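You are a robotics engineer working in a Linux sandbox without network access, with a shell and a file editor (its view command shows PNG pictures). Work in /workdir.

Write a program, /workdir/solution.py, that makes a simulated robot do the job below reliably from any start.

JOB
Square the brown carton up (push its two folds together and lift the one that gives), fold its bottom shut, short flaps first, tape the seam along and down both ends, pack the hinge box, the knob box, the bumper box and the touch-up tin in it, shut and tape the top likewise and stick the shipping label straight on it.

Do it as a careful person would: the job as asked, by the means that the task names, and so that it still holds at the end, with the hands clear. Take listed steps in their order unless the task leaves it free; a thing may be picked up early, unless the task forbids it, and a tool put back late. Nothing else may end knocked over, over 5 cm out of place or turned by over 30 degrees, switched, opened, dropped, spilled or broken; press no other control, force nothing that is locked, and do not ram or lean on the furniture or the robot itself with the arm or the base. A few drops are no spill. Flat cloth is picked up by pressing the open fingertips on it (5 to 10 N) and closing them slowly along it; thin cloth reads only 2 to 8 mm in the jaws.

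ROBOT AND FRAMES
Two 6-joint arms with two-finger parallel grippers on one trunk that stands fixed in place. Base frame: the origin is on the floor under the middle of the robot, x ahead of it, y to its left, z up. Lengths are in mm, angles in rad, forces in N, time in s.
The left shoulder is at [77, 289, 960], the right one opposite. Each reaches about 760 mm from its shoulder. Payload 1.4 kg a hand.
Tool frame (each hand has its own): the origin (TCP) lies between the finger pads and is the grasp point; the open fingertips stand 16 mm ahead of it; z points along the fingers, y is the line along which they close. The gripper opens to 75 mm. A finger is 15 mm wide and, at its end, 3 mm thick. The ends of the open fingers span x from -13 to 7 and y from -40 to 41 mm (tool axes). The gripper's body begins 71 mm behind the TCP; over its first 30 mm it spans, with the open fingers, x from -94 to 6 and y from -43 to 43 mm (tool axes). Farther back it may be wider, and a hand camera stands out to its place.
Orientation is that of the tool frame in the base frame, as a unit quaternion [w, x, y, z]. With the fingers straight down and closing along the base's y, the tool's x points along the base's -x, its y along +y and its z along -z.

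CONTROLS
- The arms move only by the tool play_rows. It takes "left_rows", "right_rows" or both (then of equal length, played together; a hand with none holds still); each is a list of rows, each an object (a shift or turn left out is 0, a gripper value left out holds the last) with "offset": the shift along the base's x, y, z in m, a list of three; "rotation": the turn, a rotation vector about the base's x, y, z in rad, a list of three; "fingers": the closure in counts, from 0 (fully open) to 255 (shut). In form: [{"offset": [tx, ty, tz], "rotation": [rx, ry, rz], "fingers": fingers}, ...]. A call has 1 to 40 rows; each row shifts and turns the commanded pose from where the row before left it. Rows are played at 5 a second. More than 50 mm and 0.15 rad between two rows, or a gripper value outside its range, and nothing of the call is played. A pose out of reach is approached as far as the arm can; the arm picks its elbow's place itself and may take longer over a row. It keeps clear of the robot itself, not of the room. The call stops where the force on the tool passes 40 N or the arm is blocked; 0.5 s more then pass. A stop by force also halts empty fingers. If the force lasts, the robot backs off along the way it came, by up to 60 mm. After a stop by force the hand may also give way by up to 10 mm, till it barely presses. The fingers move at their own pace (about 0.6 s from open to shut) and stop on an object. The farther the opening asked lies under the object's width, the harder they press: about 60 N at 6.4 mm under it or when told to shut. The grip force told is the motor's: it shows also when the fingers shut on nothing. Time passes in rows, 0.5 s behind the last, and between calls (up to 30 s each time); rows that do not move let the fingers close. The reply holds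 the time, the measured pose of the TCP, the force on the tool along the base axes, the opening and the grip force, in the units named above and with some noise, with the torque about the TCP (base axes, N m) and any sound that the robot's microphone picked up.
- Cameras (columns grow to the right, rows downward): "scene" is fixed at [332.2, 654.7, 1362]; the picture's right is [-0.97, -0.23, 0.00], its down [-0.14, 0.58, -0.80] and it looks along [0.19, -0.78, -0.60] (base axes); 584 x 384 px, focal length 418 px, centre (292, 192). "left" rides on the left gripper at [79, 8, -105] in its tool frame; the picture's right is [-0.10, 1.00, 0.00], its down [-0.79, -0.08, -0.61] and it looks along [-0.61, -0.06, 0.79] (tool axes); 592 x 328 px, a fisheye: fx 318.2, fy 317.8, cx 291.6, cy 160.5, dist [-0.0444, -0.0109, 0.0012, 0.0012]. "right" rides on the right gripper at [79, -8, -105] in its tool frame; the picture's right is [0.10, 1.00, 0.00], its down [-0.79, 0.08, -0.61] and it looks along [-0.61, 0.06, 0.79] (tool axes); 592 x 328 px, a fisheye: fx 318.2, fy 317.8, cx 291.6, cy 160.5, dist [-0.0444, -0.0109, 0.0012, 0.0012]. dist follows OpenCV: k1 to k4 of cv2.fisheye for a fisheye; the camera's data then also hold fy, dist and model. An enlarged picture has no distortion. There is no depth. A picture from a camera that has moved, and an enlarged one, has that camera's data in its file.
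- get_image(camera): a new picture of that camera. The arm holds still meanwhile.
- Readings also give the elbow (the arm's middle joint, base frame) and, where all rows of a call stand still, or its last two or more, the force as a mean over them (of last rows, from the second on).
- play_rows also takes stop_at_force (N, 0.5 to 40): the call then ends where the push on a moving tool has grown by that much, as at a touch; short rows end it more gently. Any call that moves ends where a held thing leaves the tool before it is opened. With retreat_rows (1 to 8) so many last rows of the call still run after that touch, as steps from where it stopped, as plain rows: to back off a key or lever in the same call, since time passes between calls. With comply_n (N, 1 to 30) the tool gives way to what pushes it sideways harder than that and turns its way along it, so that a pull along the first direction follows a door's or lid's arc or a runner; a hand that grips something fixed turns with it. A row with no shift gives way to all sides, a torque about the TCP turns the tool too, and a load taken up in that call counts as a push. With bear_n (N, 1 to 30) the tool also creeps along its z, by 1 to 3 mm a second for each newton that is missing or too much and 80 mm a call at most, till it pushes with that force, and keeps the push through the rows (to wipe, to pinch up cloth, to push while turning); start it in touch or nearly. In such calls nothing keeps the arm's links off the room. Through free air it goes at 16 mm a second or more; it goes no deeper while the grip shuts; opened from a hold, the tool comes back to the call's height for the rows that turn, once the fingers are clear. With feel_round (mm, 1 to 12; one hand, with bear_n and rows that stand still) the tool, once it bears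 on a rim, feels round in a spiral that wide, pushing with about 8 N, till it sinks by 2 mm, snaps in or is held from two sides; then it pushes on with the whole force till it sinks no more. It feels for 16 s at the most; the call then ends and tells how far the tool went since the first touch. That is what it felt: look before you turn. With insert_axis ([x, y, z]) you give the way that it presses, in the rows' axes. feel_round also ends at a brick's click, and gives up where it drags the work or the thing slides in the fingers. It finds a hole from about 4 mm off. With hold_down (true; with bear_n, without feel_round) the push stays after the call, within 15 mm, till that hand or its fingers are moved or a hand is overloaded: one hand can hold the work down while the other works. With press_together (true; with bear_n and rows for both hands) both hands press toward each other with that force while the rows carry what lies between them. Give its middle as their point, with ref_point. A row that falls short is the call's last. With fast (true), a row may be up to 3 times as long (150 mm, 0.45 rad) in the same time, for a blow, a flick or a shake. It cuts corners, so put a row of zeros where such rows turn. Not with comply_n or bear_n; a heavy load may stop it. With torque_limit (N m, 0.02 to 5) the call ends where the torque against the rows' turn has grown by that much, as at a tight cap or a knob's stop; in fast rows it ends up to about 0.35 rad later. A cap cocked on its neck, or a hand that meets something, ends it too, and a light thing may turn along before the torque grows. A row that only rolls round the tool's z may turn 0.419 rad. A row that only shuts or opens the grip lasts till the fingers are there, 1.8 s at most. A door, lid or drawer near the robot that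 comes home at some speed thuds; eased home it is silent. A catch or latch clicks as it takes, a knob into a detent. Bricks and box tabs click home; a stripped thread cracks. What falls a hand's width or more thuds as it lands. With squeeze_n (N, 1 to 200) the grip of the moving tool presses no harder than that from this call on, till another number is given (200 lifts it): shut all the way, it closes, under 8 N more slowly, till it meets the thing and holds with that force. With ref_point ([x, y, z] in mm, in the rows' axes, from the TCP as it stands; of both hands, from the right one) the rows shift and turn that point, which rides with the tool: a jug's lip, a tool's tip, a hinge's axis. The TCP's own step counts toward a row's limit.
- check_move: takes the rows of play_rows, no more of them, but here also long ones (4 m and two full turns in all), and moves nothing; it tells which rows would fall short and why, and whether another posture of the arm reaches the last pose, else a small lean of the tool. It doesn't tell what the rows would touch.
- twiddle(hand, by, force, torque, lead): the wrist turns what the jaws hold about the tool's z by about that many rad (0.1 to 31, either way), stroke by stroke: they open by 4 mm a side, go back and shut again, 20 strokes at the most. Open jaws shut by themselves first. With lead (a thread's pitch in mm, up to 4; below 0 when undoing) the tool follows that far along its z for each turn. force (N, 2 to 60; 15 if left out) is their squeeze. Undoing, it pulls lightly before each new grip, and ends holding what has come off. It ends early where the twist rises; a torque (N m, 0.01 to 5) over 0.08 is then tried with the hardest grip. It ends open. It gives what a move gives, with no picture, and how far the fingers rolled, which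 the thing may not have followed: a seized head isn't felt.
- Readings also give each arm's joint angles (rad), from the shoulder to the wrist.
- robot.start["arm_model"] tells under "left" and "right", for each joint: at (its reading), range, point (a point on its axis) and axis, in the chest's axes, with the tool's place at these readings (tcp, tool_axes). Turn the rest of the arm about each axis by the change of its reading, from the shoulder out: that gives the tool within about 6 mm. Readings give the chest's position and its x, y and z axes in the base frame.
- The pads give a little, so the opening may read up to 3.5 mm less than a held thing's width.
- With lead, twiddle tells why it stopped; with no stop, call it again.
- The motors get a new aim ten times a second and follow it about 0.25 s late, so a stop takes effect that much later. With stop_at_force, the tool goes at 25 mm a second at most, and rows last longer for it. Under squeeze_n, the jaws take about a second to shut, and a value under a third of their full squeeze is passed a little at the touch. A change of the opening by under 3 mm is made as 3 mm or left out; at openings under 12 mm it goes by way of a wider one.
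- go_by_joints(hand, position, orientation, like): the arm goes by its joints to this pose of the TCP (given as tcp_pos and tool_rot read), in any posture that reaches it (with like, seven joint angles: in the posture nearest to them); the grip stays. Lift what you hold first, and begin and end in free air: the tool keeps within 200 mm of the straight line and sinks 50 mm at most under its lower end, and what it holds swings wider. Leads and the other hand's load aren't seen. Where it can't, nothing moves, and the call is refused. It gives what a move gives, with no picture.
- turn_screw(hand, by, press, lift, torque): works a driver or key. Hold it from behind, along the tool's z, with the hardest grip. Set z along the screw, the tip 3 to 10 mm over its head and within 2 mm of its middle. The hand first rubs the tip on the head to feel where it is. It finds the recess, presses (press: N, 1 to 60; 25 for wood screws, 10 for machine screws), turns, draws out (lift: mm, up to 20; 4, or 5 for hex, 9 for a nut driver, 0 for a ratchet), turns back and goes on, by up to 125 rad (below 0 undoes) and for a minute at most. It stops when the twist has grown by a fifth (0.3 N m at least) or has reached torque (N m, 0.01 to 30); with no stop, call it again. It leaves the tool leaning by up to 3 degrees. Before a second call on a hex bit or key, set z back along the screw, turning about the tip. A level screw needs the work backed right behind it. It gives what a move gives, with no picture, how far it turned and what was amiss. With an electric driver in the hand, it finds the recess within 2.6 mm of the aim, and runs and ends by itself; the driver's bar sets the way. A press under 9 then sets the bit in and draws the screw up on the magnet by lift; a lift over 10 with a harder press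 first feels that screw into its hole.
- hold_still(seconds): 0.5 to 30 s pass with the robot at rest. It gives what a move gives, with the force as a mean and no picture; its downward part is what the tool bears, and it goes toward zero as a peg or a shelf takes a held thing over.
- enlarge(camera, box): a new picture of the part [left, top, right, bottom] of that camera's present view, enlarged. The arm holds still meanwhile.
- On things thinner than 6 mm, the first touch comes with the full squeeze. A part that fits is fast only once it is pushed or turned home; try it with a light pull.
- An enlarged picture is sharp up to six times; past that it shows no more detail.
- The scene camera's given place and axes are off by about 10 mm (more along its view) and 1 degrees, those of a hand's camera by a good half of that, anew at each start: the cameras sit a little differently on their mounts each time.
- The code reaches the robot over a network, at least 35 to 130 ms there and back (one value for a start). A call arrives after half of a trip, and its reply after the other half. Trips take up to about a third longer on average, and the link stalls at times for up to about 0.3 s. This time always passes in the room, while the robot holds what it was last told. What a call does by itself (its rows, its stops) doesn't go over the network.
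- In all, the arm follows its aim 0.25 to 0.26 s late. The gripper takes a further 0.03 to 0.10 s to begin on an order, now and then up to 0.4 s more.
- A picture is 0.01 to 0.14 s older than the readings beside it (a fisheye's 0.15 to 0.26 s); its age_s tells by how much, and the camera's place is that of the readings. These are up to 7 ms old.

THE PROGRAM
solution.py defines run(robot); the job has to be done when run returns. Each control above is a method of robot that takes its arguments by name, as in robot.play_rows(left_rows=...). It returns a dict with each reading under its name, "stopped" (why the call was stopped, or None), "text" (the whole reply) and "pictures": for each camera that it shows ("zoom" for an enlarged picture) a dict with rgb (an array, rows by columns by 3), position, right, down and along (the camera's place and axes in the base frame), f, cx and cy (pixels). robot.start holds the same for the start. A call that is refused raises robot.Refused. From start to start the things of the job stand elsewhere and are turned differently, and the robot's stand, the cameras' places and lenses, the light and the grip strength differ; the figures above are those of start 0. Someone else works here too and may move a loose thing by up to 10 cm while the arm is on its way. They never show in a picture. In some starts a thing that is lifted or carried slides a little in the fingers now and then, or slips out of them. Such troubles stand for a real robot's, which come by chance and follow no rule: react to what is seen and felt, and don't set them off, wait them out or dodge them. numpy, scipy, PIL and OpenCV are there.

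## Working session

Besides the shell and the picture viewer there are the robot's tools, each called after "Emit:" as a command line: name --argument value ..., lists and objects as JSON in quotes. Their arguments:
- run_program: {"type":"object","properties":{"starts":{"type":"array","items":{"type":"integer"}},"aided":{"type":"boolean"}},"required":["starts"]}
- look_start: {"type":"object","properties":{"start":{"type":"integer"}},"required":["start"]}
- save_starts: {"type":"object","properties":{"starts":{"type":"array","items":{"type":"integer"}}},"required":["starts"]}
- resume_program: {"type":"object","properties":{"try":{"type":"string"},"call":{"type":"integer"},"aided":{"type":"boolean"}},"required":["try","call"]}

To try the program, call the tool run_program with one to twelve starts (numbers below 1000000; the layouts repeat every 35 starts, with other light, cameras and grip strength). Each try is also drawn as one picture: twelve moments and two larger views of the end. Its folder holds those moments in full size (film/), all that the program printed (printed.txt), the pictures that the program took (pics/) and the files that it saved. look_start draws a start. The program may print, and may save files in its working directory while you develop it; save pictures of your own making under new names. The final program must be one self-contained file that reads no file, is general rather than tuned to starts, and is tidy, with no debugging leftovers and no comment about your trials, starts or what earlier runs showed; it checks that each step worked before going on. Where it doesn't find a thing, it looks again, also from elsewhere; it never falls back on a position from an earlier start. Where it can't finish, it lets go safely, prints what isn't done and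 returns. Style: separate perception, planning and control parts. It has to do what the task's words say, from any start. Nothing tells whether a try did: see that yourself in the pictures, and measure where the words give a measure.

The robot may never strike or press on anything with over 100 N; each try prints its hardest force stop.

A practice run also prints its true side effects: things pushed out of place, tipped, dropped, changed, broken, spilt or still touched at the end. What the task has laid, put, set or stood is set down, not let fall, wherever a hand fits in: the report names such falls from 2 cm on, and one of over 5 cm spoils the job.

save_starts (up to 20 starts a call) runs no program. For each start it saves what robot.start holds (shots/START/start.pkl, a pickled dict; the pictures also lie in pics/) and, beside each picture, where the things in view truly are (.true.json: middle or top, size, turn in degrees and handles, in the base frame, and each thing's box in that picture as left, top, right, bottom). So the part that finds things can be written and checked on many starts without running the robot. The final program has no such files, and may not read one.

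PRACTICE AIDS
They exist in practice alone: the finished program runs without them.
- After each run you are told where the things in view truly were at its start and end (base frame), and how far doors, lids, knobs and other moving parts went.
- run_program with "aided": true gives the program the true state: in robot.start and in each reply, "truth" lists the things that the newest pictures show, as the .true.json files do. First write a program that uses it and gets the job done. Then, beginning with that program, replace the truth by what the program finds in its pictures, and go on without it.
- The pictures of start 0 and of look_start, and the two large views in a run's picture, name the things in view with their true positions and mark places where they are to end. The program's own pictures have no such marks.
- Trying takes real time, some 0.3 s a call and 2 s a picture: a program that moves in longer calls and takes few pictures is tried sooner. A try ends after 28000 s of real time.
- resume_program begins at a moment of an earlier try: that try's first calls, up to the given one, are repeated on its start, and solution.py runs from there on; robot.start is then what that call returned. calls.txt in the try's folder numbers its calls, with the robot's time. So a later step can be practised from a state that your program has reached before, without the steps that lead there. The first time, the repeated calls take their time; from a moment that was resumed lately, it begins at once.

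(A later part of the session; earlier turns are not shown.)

View /workdir/v/a.png

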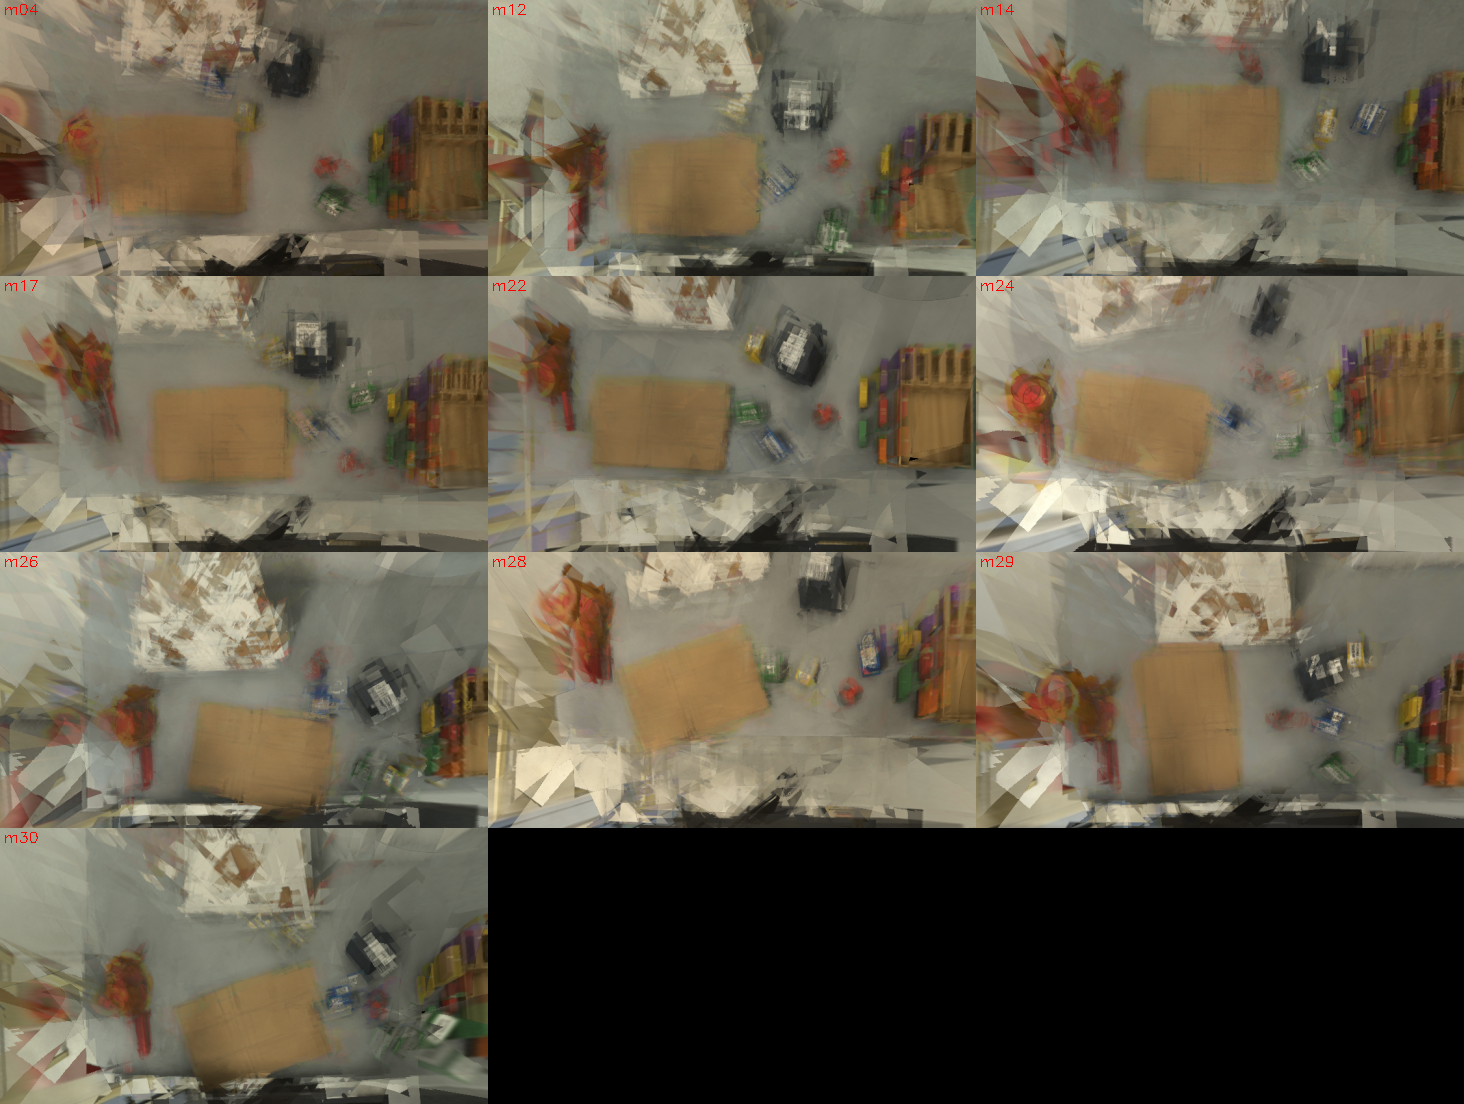

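```bash
cd /workdir && ls && wc -l src/* && cat src/00_base* src/10_arm*
```

```text
__pycache__
dry.py
exp
last
mk
mont.py
pics
runs
shots
solution.py
src
start0
sub.py
tile.py
v
  106 src/00_base.py
  169 src/10_arm.py
  100 src/20_things.py
  124 src/30_see.py
  119 src/35_find.py
  108 src/40_plan.py
  115 src/45_plangoods.py
  256 src/50_control.py
   78 src/60_job.py
   65 src/63_carry.py
   48 src/65_flaps.py
  124 src/70_gun.py
  115 src/75_goods.py
 1527 total
"""Erect, tape, pack, close and label a carton with two soft arms."""
import contextlib
import copy
import functools
import itertools

import cv2
import numpy as np
from scipy import ndimage
from scipy.spatial.distance import cdist
from scipy.spatial.transform import Rotation, Slerp

# ----------------------------------------------------------------------------
# Geometry
# ----------------------------------------------------------------------------

EX, EY, EZ = np.eye(3)


class Failure(Exception):
    """A step did not work and could not be put right."""


def vec(*values):
    return np.array(values, float)


def unit(v):
    v = np.asarray(v, float)
    return v / np.linalg.norm(v)


def cross(a, b):
    return a[..., [1, 2, 0]] * b[..., [2, 0, 1]] - a[..., [2, 0, 1]] * b[..., [1, 2, 0]]


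def turn(rotvec):
    return cv2.Rodrigues(np.array(rotvec, float))[0]


def turn_vector(matrix):
    return Rotation.from_matrix(matrix).as_rotvec()


def rx(degrees):
    return turn(EX * np.radians(degrees))


def ry(degrees):
    return turn(EY * np.radians(degrees))


def rz(degrees):
    return turn(EZ * np.radians(degrees))


def sind(degrees):
    return np.sin(np.radians(degrees))


def cosd(degrees):
    return np.cos(np.radians(degrees))


def wrap(degrees, period=360.0):
    return (degrees + period / 2) % period - period / 2


class Pose:
    """A rigid frame: origin p (mm) and axes R (columns)."""

    def __init__(self, p=(0, 0, 0), R=None):
        self.p = np.array(p, float)
        self.R = np.eye(3) if R is None else np.array(R, float)

    def __matmul__(self, other):
        return Pose(self.p + self.R @ other.p, self.R @ other.R)

    def __call__(self, points):
        return np.asarray(points, float) @ self.R.T + self.p

    def inverse(self):
        return Pose(-self.R.T @ self.p, self.R.T)

    def shifted(self, offset):
        return Pose(self.p + offset, self.R)

    def blend(self, other, t):
        return Pose(self.p + t * (other.p - self.p), turn(t * turn_vector(other.R @ self.R.T)) @ self.R)

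    def gap(self, other):
        """Distance (mm) and angle (rad) to another frame."""
        return np.linalg.norm(other.p - self.p), np.linalg.norm(turn_vector(other.R @ self.R.T))

    @property
    def yaw(self):
        return np.degrees(np.arctan2(self.R[1, 0], self.R[0, 0]))


def axes(z, y):
    """Tool axes with the fingers along z, closing as nearly as may be along y."""
    z = unit(z)
    y = unit(np.asarray(y, float) - z * np.dot(y, z))
    return np.column_stack([cross(y, z), y, z])


# ----------------------------------------------------------------------------
# Model of the arms
# ----------------------------------------------------------------------------

SIDE = {"left": 1, "right": -1}
OTHER = {"left": "right", "right": "left"}
DOWN = axes(-EZ, EY)
TIP = 16.0
UPPER_ARM, FOREARM, FOREARM_BEND, WRIST, HAND, HAND_OFFSET = 264.0, 252.2, 0.2402, 74.0, 166.3, 44.1
JOINT_RANGE = np.array([[-2.58, 3.02], [-1.536, 2.059], [0.035, 3.054],
                        [-1.536, 1.536], [0.035, 3.107], [-2.059, 2.059]])
JOINT_STIFFNESS = vec(80, 80, 80, 11, 11, 11)
JOINT_LAG = vec(8.3, 10, 10, 20, 17, 13) / 1000
JOINT_LAG_PER_NM = vec(0, 2, 2, 0, 0, 0) / 1000
GEAR_GIVE = vec(2.5, 0.8, 1.3, 5, 7, 6) / 1000
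GEAR_PLAY = vec(1.2, 0, 0, 1.2, 1.2, 0.5) / 1000
LINK_SPHERES, GUARD = 13, 50.0
FINGER_CORNERS = np.array([(6.5, -39.3, 15.5), (6.5, 39.3, 15.5)])


def at_tip(point, R):
    """The tool pose that has the fingertips' middle at a point."""
    return Pose(np.asarray(point, float) - TIP * R[:, 2], R)


def arm_chain(hand, q):
    """Tool pose, and a point and the axis of each joint, at the joint angles q."""
    side = SIDE[hand]
    out = vec(np.cos(q[0]), -side * np.sin(q[0]), 0)
    across = vec(-out[1], out[0], 0)

    def along(angle):
        return np.sin(angle) * out + np.cos(angle) * EZ

    pitch, swing, roll = q[1] + q[2] + q[3], side * (q[4] - np.pi / 2), -side * q[5]
    z = np.cos(swing) * along(pitch) + np.sin(swing) * across
    x0 = along(pitch + np.pi / 2)
    y0 = np.cos(swing) * across - np.sin(swing) * along(pitch)
    x, y = np.cos(roll) * x0 + np.sin(roll) * y0, np.cos(roll) * y0 - np.sin(roll) * x0
    foot = vec(60, 300 * side, 960)
    shoulder = foot + 20 * out
    elbow = shoulder + UPPER_ARM * along(q[1])
    wrist = elbow + FOREARM * along(q[1] + q[2] - FOREARM_BEND)
    knuckle = wrist + WRIST * along(pitch)
    tool = Pose(knuckle + HAND * z + HAND_OFFSET * x, np.column_stack([x, y, z]))
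    return (tool, np.array([foot, shoulder, elbow, wrist, knuckle, knuckle]),
            np.array([-side * EZ, across, across, across, -side * x0, -side * z]))


def arm_joints(hand, tool):
    """Joint angles for a tool pose, and their margin (rad) to the limits; below 0 it is out of reach."""
    side, z = SIDE[hand], tool.R[:, 2]
    knuckle = tool.p - HAND * z - HAND_OFFSET * tool.R[:, 0] - vec(60, 300 * side, 960)
    heading = np.arctan2(knuckle[1], knuckle[0])
    out = vec(np.cos(heading), np.sin(heading), 0)
    across = vec(-out[1], out[0], 0)
    pitch = np.arctan2(z @ out, z[2]) % (2 * np.pi)
    swing = np.arcsin(np.clip(z @ across, -1, 1))
    reach, height = knuckle @ out - WRIST * np.sin(pitch) - 20, knuckle[2] - WRIST * np.cos(pitch)
    span = np.hypot(reach, height)
    bend = np.arccos(np.clip((span ** 2 - UPPER_ARM ** 2 - FOREARM ** 2) / (2 * UPPER_ARM * FOREARM), -1, 1))
    lean = np.arctan2(reach, height) - np.arctan2(FOREARM * np.sin(bend), UPPER_ARM + FOREARM * np.cos(bend))
    x0 = np.cos(pitch) * out - np.sin(pitch) * EZ
    roll = np.arctan2(-x0 @ tool.R[:, 1], x0 @ tool.R[:, 0])
    q = vec(-side * heading, lean, bend + FOREARM_BEND, pitch - lean - bend - FOREARM_BEND,
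            np.pi / 2 + side * swing, -side * roll)
    margin = min((q - JOINT_RANGE[:, 0]).min(), (JOINT_RANGE[:, 1] - q).min(), (UPPER_ARM + FOREARM - span) / 150)
    return q, margin


def joint_torques(hand, q, point, force):
    """Torques (N m) with which the joints exert a force at a point given in the tool frame."""
    tool, points, joint_axes = arm_chain(hand, q)
    return cross(joint_axes, tool(point) - points) @ force / 1000


def weight_torques(hand, q):
    """Torques (N m) that the arm's own weight puts on the joints."""
    tool, points, joint_axes = arm_chain(hand, q)
    masses = ((1, 1.47, (points[1] + points[2]) / 2), (2, 0.98, (points[2] + points[3]) / 2),
              (3, 0.47, 0.2 * points[3] + 0.8 * points[4] + 55 * SIDE[hand] * joint_axes[4]),
              (4, 0.4, points[4]), (5, 0.7, tool((-34, 0, -86))))
    torques = np.zeros(6)
    for link, mass, centre in masses:
        torques[:link + 1] -= 9.81e-3 * mass * cross(joint_axes, centre - points)[:link + 1, 2]
    return torques


def camera_mount(hand):
    """The hand camera's place in the tool frame, as designed."""
    return Pose(R=rz(5.7 * SIDE[hand])) @ Pose((79.7, 0, -105.1), axes((-0.612, 0, 0.791), (-0.791, 0, -0.612)))


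class Build:
    """How one arm differs from its design: its joints' zeros, its seat and its camera's mount."""

    USUAL = np.r_[0, 0.011, -0.005, np.zeros(7), -0.02, np.zeros(7)]
    SPREAD = np.r_[[0.015] * 3, [0.035] * 3, 7, 4, 4, 0.006, 0.008, 0.003, [5] * 3, [0.012] * 3]

    def __init__(self, hand, errors=USUAL):
        self.hand, self.errors = hand, errors
        foot = vec(60, 300 * SIDE[hand], 960)
        self.seat = Pose(foot + errors[6:9], turn(errors[9:12])) @ Pose(-foot)
        self.mount = camera_mount(hand) @ Pose(errors[12:15], turn(errors[15:18]))

    def twist(self, torques):
        """How far the joints stand from their readings while they bear these torques."""
        return self.errors[:6] + GEAR_GIVE * torques + GEAR_PLAY * np.tanh(torques / 0.03)

    def tool(self, q, torques):
        return self.seat @ arm_chain(self.hand, q + self.twist(torques))[0]

    def joints(self, tool):
        return arm_joints(self.hand, self.seat.inverse() @ tool)


def spheres_along(start, end, radius, count):
    return np.column_stack([np.linspace(start, end, count), np.linspace(*np.broadcast_to(radius, 2), count)])


def placed(pose, spheres):
    return np.column_stack([pose(spheres[:, :3]), spheres[:, 3]])


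@functools.lru_cache(None)
def hand_spheres(width):
    """The gripper's bulk in the tool frame, as rows of x, y, z and radius; the first is the grasp point."""
    parts = [[(0, 0, 0, 0), (90, 0, -118, 21)], spheres_along((-44, 0, -112), (-44, 0, -170), 33, 3),
             spheres_along((0, 0, -125), (70, 0, -122), 8, 5)]
    for side in (-1, 1):
        y = side * width / 2
        parts += [spheres_along((-1, y, 9), (-9, y + side * 6, -62), (7, 15), 5),
                  spheres_along((-14, y, -10), (-68, y + side * 6, -66), (8, 15), 5),
                  spheres_along((-10, side * 28, -86), (-78, side * 28, -86), 18, 4),
                  [(-44 + side * 34, 0, -86, 18)]]
    return np.vstack(parts)


def arm_spheres(hand, q, width, held=()):
    """The bulk of a whole arm in the base frame, with that of a thing held in the tool frame."""
    tool, (_, shoulder, elbow, wrist, knuckle, _), joint_axes = arm_chain(hand, q)
    motor = SIDE[hand] * joint_axes[4]
    crook = elbow + 60 * cross(unit(wrist - elbow), joint_axes[1])
    return np.vstack([placed(tool, np.vstack([hand_spheres(round(width)), *held])),
                      spheres_along(knuckle + 40 * motor, knuckle + 70 * motor, 34, 2),
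                      spheres_along(wrist, knuckle + 50 * motor, (42, 34), 3), spheres_along(crook, wrist, 36, 7),
                      spheres_along(shoulder, elbow, 48, 6)])


def arm_gap(one, other):
    """Distance between two arms' spheres, less what the robot keeps between a grasp point and the other's links."""
    gaps = cdist(one[:, :3], other[:, :3]) - other[:, 3] - one[:, 3:]
    return min(gaps.min(), gaps[0, -LINK_SPHERES:].min() - GUARD, gaps[-LINK_SPHERES:, 0].min() - GUARD)


def body_gap(tool):
    """How far a tool pose stays outside the room that the robot keeps round its own body."""
    x, _, z = tool((-30, 0, -70))
    return np.hypot(max(x - 120, 0), max(z - 900, 0)) - 137


def box_gaps(spheres, boxes):
    """Distance from each sphere to the nearest box; a box is the pose of its middle and its size."""
    middles, turns, sizes = map(np.array, zip(*[(pose.p, pose.R, size) for pose, size in boxes]))
    x, y, z = (np.abs((spheres[:, :3] - middles[:, None]) @ turns) - sizes[:, None] / 2).T
    outside = np.sqrt(np.maximum(x, 0) ** 2 + np.maximum(y, 0) ** 2 + np.maximum(z, 0) ** 2)
    return (outside + np.minimum(np.maximum(np.maximum(x, y), z), 0)).min(1) - spheres[:, 3]
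```

```bash
cd /workdir && cat src/20_things* src/30_see* src/35_find*
```

```text
# ----------------------------------------------------------------------------
# Models of the things
# ----------------------------------------------------------------------------

TABLE = 740.0
LENGTH, WIDTH, WALL, FLAP, CARD = 240.0, 170.0, 101.4, 86.0, 3.7
SLOT = 3.5
FLAT = 2.1
FAR, LEFT, NEAR, RIGHT = range(4)
END, FLANK, LID = LENGTH / 2 + CARD, WIDTH / 2 + CARD, (WALL + CARD) / 2
ON_FLAPS, ON_WALL, ON_BOTTOM = TABLE + WALL / 2 + FLAP, TABLE + FLANK, TABLE + LID
FLOOR = TABLE + 2 * CARD
GUN_HEIGHT, ROLLER, ROLLER_RADIUS = TABLE + 29, vec(141, -50, 0), 12.0
GOODS = {"hinge box": ("blue", (85, 52, 45)), "knob box": ("green", (75, 52, 50)),
         "bumper box": ("yellow", (70, 45, 28)), "touch-up tin": ("red", (54, 54, 36))}


def block(pose, size):
    """A box as a solid: its middle, followed by the half edges that span it."""
    return np.vstack([pose.p, (pose.R * np.asarray(size) / 2).T])


def drum(pose, radius, height):
    """A cylinder about the pose's z as a solid."""
    angles = np.arange(10) * np.pi / 10
    edges = radius * np.pi / 20 * np.column_stack([np.cos(angles), np.sin(angles), 0 * angles])
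    return np.vstack([pose.p, np.vstack([edges, EZ * height / 2]) @ pose.R.T])


def standing(x, y, yaw, z):
    return Pose((x, y, z), rz(yaw))


def gun_spheres():
    """The tape gun's bulk in its own frame, whose x runs from the handle to the head."""
    roll = [(32 + 28 * cosd(angle), 7 + 28 * sind(angle), 0, 32) for angle in range(0, 360, 60)]
    head = [(100, -25, 0, 30), (*ROLLER[:2], 16, 14), (*ROLLER[:2], -16, 14)]
    return np.vstack([spheres_along((-145, -16, 0), (-35, -16, 0), 18, 5), roll, head])


def box_spheres(size):
    """Spheres that about fill a box."""
    return np.array([(*(np.multiply(corner, np.subtract(size, 22)) / 2), 14)
                     for corner in itertools.product((-1, 0, 1), (-1, 1), (-1, 1))])


def carton_panels(pose, corner=90.0, bottom=(0, 0, 0, 0), top=(0, 0, 0, 0)):
    """Pose and size of the four walls, then the bottom and the top flaps; long and short ones alternate.

    The carton's x runs along its long walls and its z from bottom to top; corner is the angle at the two folds.
    """
    short = vec(cosd(corner), sind(corner), 0)
    walls, flaps = [], {-1: [], 1: []}
    for index, (middle, along) in enumerate(((-short * WIDTH / 2, EX), (EX * LENGTH / 2, short),
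                                             (short * WIDTH / 2, -EX), (-EX * LENGTH / 2, -short))):
        span, height = (WIDTH, WALL - 2 * CARD) if index % 2 else (LENGTH, WALL)
        inward = vec(-along[1], along[0], 0)
        middle = middle - inward * CARD / 2
        walls.append((pose @ Pose(middle, np.column_stack([along, inward, EZ])), (span, CARD, height)))
        for end, angle in ((-1, bottom[index]), (1, top[index])):
            up = cosd(angle) * EZ + end * sind(angle) * inward
            normal = cosd(angle) * inward - end * sind(angle) * EZ
            flap = Pose(middle + end * (EZ * height + up * FLAP) / 2, np.column_stack([along, normal, up]))
            flaps[end].append((pose @ flap, (span - 2 * SLOT, CARD, FLAP)))
    return walls + flaps[-1] + flaps[1]


class Carton:
    """The carton's pose and the angles (degrees) of its corners and of the flaps at its lower and upper end."""

    def __init__(self, pose, corner=90.0, lower=(0, 0, 0, 0), upper=(0, 0, 0, 0)):
        self.pose, self.corner, self.lower, self.upper = pose, corner, vec(*lower), vec(*upper)

    def panels(self):
        return carton_panels(self.pose, self.corner, self.lower, self.upper)

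    def moved(self, pose):
        return Carton(pose, self.corner, self.lower, self.upper)

    def folded(self, angles):
        return Carton(self.pose, self.corner, self.lower, [angles.get(k, self.upper[k]) for k in range(4)])

    def on_flap(self, flap, radius, along):
        """A point on an upper flap's outer face, and the way in which it folds."""
        pose = self.panels[8 + flap][0]
        return pose((along, -CARD / 2, radius - FLAP / 2)), pose.R[:, 1]

    def flap_angle(self, flap, point):
        """The angle at which an upper flap touches a point."""
        _, inward, up = self.folded({flap: 0}).panels[8 + flap][0].inverse()(point) + EZ * FLAP / 2
        return np.degrees(np.arctan2(inward, up))


def lying_carton(x, y, yaw, corner):
    """Pose of a carton that lies on a long wall with that wall's middle at x, y and its own x at a yaw."""
    R = rz(yaw) @ rx(90)
    return Pose(vec(x, y, TABLE + CARD) + R @ vec(cosd(corner), sind(corner), 0) * WIDTH / 2, R)


# ----------------------------------------------------------------------------
# Perception: pictures, colours and outlines
# ----------------------------------------------------------------------------

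# A tint is log(red / green) and log(green / blue), taken against the table's grey.
# A colour is a sector of tints: its hue, the spread of hue (degrees), and its least and greatest depth.
COLOURS = {"card": (56, 17, 0.19, 0.62), "tape": (58, 14, 0.58, 9), "red": (10, 20, 0.45, 9),
           "blue": (-130, 28, 0.25, 9), "green": (136, 28, 0.25, 9), "yellow": (81, 8, 0.5, 9)}


class View:
    """One picture, with the camera's lens and its place as read."""

    def __init__(self, picture, camera):
        self.camera, self.rgb = camera, picture["rgb"]
        self.read_pose = Pose(picture["position"], Rotation.from_matrix(
            np.column_stack([picture["right"], picture["down"], picture["along"]])).as_matrix())
        self.pose = self.read_pose
        self.focal = vec(picture["f"], picture.get("fy", picture["f"]))
        self.centre = vec(picture["cx"], picture["cy"])
        self.angles = np.linspace(0, 1.3, 400)
        if "dist" in picture:
            self.radii = self.angles * np.polyval([*picture["dist"][::-1], 1], self.angles ** 2)
        else:
            self.radii = np.tan(self.angles)
        self.colour = cv2.GaussianBlur(self.rgb.astype(np.float32), (0, 0), 0.7) + 4
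        self.tint = -np.diff(np.log(self.colour), axis=2)
        sample = self.tint[::3, ::3][(self.colour[::3, ::3].min(2) > 60) & (self.colour[::3, ::3].max(2) < 250)]
        grey = sample[np.linalg.norm(sample - (0.02, 0.08), axis=1) < 0.19]
        self.tint -= np.median(grey, axis=0) if len(grey) > 50 else (0.02, 0.1)
        self.depth, self.hue = cv2.cartToPolar(self.tint[..., 0], self.tint[..., 1], angleInDegrees=True)
        self.hidden = np.zeros(self.depth.shape, np.uint8)
        self.posture = None

    def project(self, points):
        local = self.pose.inverse()(np.atleast_2d(points))
        off = np.hypot(local[:, 0], local[:, 1]) + 1e-9
        radius = np.interp(np.arctan2(off, local[:, 2]), self.angles, self.radii)
        return self.centre + self.focal * local[:, :2] * (radius / off)[:, None]

    def rays(self, pixels):
        """Unit directions of pixels, in the camera's axes."""
        plane = (np.atleast_2d(pixels) - self.centre) / self.focal
        radius = np.hypot(*plane.T) + 1e-9
        angle = np.interp(radius, self.radii, self.angles)
        return np.column_stack([plane * (np.sin(angle) / radius)[:, None], np.cos(angle)])

    def hide(self, spheres):
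        """Mark what lies behind spheres as not seen."""
        local = self.pose.inverse()(spheres[:, :3])
        for pixel, point, radius in zip(self.project(spheres[:, :3]), local, spheres[:, 3]):
            if point[2] > radius:
                size = self.focal[0] * radius / np.linalg.norm(point)
                cv2.circle(self.hidden, tuple(map(int, pixel)), int(size * 1.1), 1, -1)

    def hide_fingers(self, tool, width, margin):
        """Mark the hand's own fingers and body, and some pixels round them, as not seen."""
        body = list(itertools.product((-94, -20), np.linspace(-60, 60, 7), (-57, -100)))
        fingers = [[(x, side * (width / 2 + y), z) for z, xs, ys in ((16, (6.5, -9), (0, 3.5)), (-30, (6.5, -55), (0, 10)),
                                                                     (-66, (6.5, -94), (0, 29))) for x in xs for y in ys]
                   for side in (-1, 1)]
        for points in fingers + [body]:
            hull = cv2.convexHull(self.project(tool(points)).astype(np.int32))
            cv2.fillConvexPoly(self.hidden, hull, 1)
            cv2.polylines(self.hidden, [hull], True, 1, 2 * margin)

    def patch(self, colour, solids, reach):
        """The blots of a colour that lie mostly within some mm of the solids."""
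        mask = self.mask(colour).astype(np.uint8)
        mask = cv2.morphologyEx(mask, cv2.MORPH_OPEN, np.ones((3, 3))) if colour == "card" else mask
        count, labels = cv2.connectedComponents(mask)
        rows, columns = (index[::7] for index in np.nonzero(mask))
        near = ray_gaps(self.pose.p, self.rays(np.column_stack([columns, rows])) @ self.pose.R.T, solids) < reach
        return (np.bincount(labels[rows, columns], near - 0.5, count) > 0)[labels]

    def mask(self, colour):
        hue, spread, least, most = COLOURS[colour]
        return (np.abs(wrap(self.hue - hue)) < spread) & (self.depth > least) & (self.depth < most)

    def outline(self, mask, spacing=4):
        """Pixels on a mask's border where it stands against plain, light ground."""
        soft = cv2.GaussianBlur(mask.astype(np.float32), (0, 0), 1.5)
        contours, _ = cv2.findContours((soft > 0.5).astype(np.uint8), cv2.RETR_LIST, cv2.CHAIN_APPROX_NONE)
        points = np.vstack([c[::spacing, 0] for c in contours if len(c) > 25] + [np.zeros((0, 2))])
        outward = np.column_stack([sampled(soft, points - step) - sampled(soft, points + step) for step in np.eye(2)])
        outward /= np.linalg.norm(outward, axis=1, keepdims=True) + 1e-9
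        depths = np.array([sampled(self.depth, points + k * outward) for k in range(-2, 5)])
        share = np.clip((depths[:6] - depths[6]) / np.maximum(depths[0] - depths[6], 0.01), 0, 1)
        light = np.minimum(*[sampled(self.colour[..., 1], points + k * outward) for k in (3, 5)])
        plain = (depths[6] < 0.13) & (depths[0] > 0.27) & (light > 78) & (sampled(self.hidden, points) == 0)
        return (points + (share.sum(0) - 2.5)[:, None] * outward)[plain]


def sampled(image, pixels):
    """An image's values at pixels (column, row); not a number beyond its border."""
    return ndimage.map_coordinates(image, np.asarray(pixels).T[::-1], float, order=1, cval=np.nan)


def ray_gaps(origins, directions, solids):
    """By how much (mm) each ray passes outside the nearest solid; below 0 it goes through one."""
    gaps = np.full(len(directions), np.inf)
    moments = cross(directions, origins)
    for solid in solids:
        edges, count = solid[1:], len(solid) - 1
        lever = np.abs(cross(solid[0], edges) @ directions.T - edges @ moments.T)
        bulk = np.abs(cross(edges[:, None], edges).reshape(-1, 3) @ directions.T).reshape(count, count, -1).sum(1)
        scale = np.sqrt(np.maximum((edges ** 2).sum(1)[:, None] - (edges @ directions.T) ** 2, 1e-9))
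        gaps = np.minimum(gaps, ((lever - bulk) / scale).max(0))
    return gaps


def fit(residuals, guess, spread, scales=(12, 8, 5, 3, 2, 1.5, 1.5), start=None):
    """Robust least squares near a guess, ever stricter; gives the estimate and its uncertainty."""
    guess, spread = np.array(guess, float), np.array(spread, float)
    x = np.zeros(len(guess)) if start is None else (start - guess) / spread
    for scale in scales:
        errors = residuals(guess + x * spread)
        slopes = np.array([residuals(guess + (x + step) * spread) - errors for step in np.eye(len(x)) / 100]) * 100
        weighted = slopes / (1 + (errors / scale) ** 2) ** 2 / (scale + 1) ** 2
        information = weighted @ slopes.T + np.eye(len(x))
        x = x - np.linalg.solve(information, weighted @ errors + x)
    return guess + x * spread, spread * np.sqrt(np.diag(np.linalg.inv(information)))


# ----------------------------------------------------------------------------
# Perception: finding the things
# ----------------------------------------------------------------------------

CELL = 4.0
GRID = np.dstack(np.meshgrid(np.arange(60, 860, CELL), np.arange(-600, 680, CELL), indexing="ij"))


def table_map(views, colour, height):
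    """For each place at a height: the share of the views that show the colour there, less those that show ground."""
    points = np.column_stack([GRID.reshape(-1, 2), np.full(GRID.size // 2, height)])
    votes, seen = np.zeros(len(points)), np.full(len(points), 0.5)
    for view in views:
        ground = (view.depth < 0.13) & (view.colour[..., 1] > 78)
        image = (view.mask(colour).astype(np.float32) - ground) * (view.hidden == 0)
        vote = np.nan_to_num(sampled(image, view.project(points)))
        votes, seen = votes + vote, seen + np.abs(vote)
    return (votes / seen).reshape(GRID.shape[:2]).astype(np.float32)


def best_rectangle(votes, size, step=5):
    """Place, yaw and mean vote of the rectangle that covers most votes."""
    half = int(np.hypot(*size) / 2 / CELL) + 1
    offsets = np.dstack(np.mgrid[-half:half + 1, -half:half + 1]) * CELL
    found = []
    for yaw in range(-180, 0, step):
        inside = (np.abs(offsets @ rz(yaw)[:2, :2]) < np.divide(size, 2)).all(2)
        score = cv2.filter2D(votes, -1, inside / inside.sum(), borderType=cv2.BORDER_CONSTANT)
        found.append((score.max(), yaw, *GRID.reshape(-1, 2)[score.argmax()]))
    score, yaw, x, y = max(found)
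    return vec(x, y), yaw, score


def lying_solids(place, corner=FLAT):
    return [block(*panel) for panel in carton_panels(lying_carton(*place, corner), corner)]


def guess_flat_carton(views):
    """Rough x, y and yaw of the flat carton's lower long wall, or None."""
    middle, yaw, score = best_rectangle(table_map(views, "card", TABLE + 10), (LENGTH + WIDTH, WALL + 2 * FLAP))
    if score < 0.3:
        return None
    darkness = []
    for turned in (yaw, yaw + 180):
        sheet = Pose((*middle, TABLE + 12), rz(turned))
        lines = [sheet([(along, y, 0) for along in range(-62, -8)]) for y in (-115, -95, -75, 75, 95, 115)]
        dips = []
        for view, line in itertools.product(views, lines):
            pixels = view.project(line)
            if (sampled(view.depth, pixels) > 0.2).all():
                light = sampled(view.colour[..., 1], pixels)
                dips.append((np.minimum(light[:-12], light[12:]) / light[6:-6]).max())
        darkness.append(np.mean(dips + [1]))
    yaw += 180 * int(np.argmax(darkness))
    return vec(*(middle - WIDTH / 2 * vec(cosd(yaw), sind(yaw))), yaw)


def finger_corners(views):
    """Pixels of the two open fingers' corners, from pictures of one hand with changing ground."""
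    light = np.percentile([view.colour.max(2) for view in views], 80, axis=0)
    probe = copy.copy(views[0])
    probe.pose = camera_mount(probe.camera)
    corners = []
    for column, row in probe.project(FINGER_CORNERS).astype(int):
        window = light[row - 50:row + 60, column - 45:column + 45]
        dark = window < (np.percentile(window, 3) + np.median(window[:40])) / 2
        labels = cv2.connectedComponents(dark.astype(np.uint8))[1]
        rows, columns = np.nonzero(labels == np.bincount(labels[dark]).argmax())
        corners.append((columns[rows < rows.min() + 4].mean() + column - 45, np.sort(rows)[:5].mean() + row - 50.5))
    return np.array(corners)


def calibrate(views, place):
    """The arms' errors and the flat carton's place with which all hand pictures agree best, and the misfit."""
    solids = lying_solids(place)
    rays = [view.rays(view.outline(view.patch("card", solids, 30), 7)) for view in views]
    tips = {}
    for hand in SIDE:
        own = [view for view in views if view.camera == hand]
        tips[hand] = own[0].rays(finger_corners(own))

    def residuals(x):
        builds = {hand: Build(hand, errors) for hand, errors in zip(SIDE, x[3:].reshape(2, -1))}
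        cameras = [builds[view.camera].tool(*view.posture) @ builds[view.camera].mount for view in views]
        gaps = ray_gaps(np.repeat([camera.p for camera in cameras], list(map(len, rays)), axis=0),
                        np.vstack([ray @ camera.R.T for ray, camera in zip(rays, cameras)]), lying_solids(x[:3]))
        misses = [cross(tips[hand], builds[hand].mount.inverse()(FINGER_CORNERS)) for hand in SIDE]
        return np.r_[gaps, np.tile(np.ravel(misses) / 2, 80)]

    x, _ = fit(residuals, np.r_[place, Build.USUAL, Build.USUAL], np.r_[30, 30, 8, Build.SPREAD, Build.SPREAD],
               (40, 30, 20, 12, 8, 5, 3, 2, 2, 2))
    misfit = np.percentile(np.abs(residuals(x)[:sum(map(len, rays))]), 70)
    return x[:3], dict(zip(SIDE, x[3:].reshape(2, -1))), misfit


class Eyes:
    """Takes pictures and gives them their true places."""

    def __init__(self, robot, hands):
        self.robot, self.hands = robot, hands
        self.scene_error = Pose()

    def look(self, camera):
        if camera != "scene":
            self.hands.wait(0.5)
        view = View(self.robot.get_image(camera=camera)["pictures"][camera], camera)
        if camera == "scene":
            view.pose = self.scene_error @ view.read_pose
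        else:
            arm = self.hands[camera]
            view.posture = (arm.q, arm.torques)
            view.pose = arm.pose @ arm.build.mount
            view.hide_fingers(arm.pose, arm.width, 22 if arm.build.errors is Build.USUAL else 7)
        for hand in SIDE:
            if hand != camera:
                view.hide(self.hands[hand].spheres + (0, 0, 0, 12))
        return view
```

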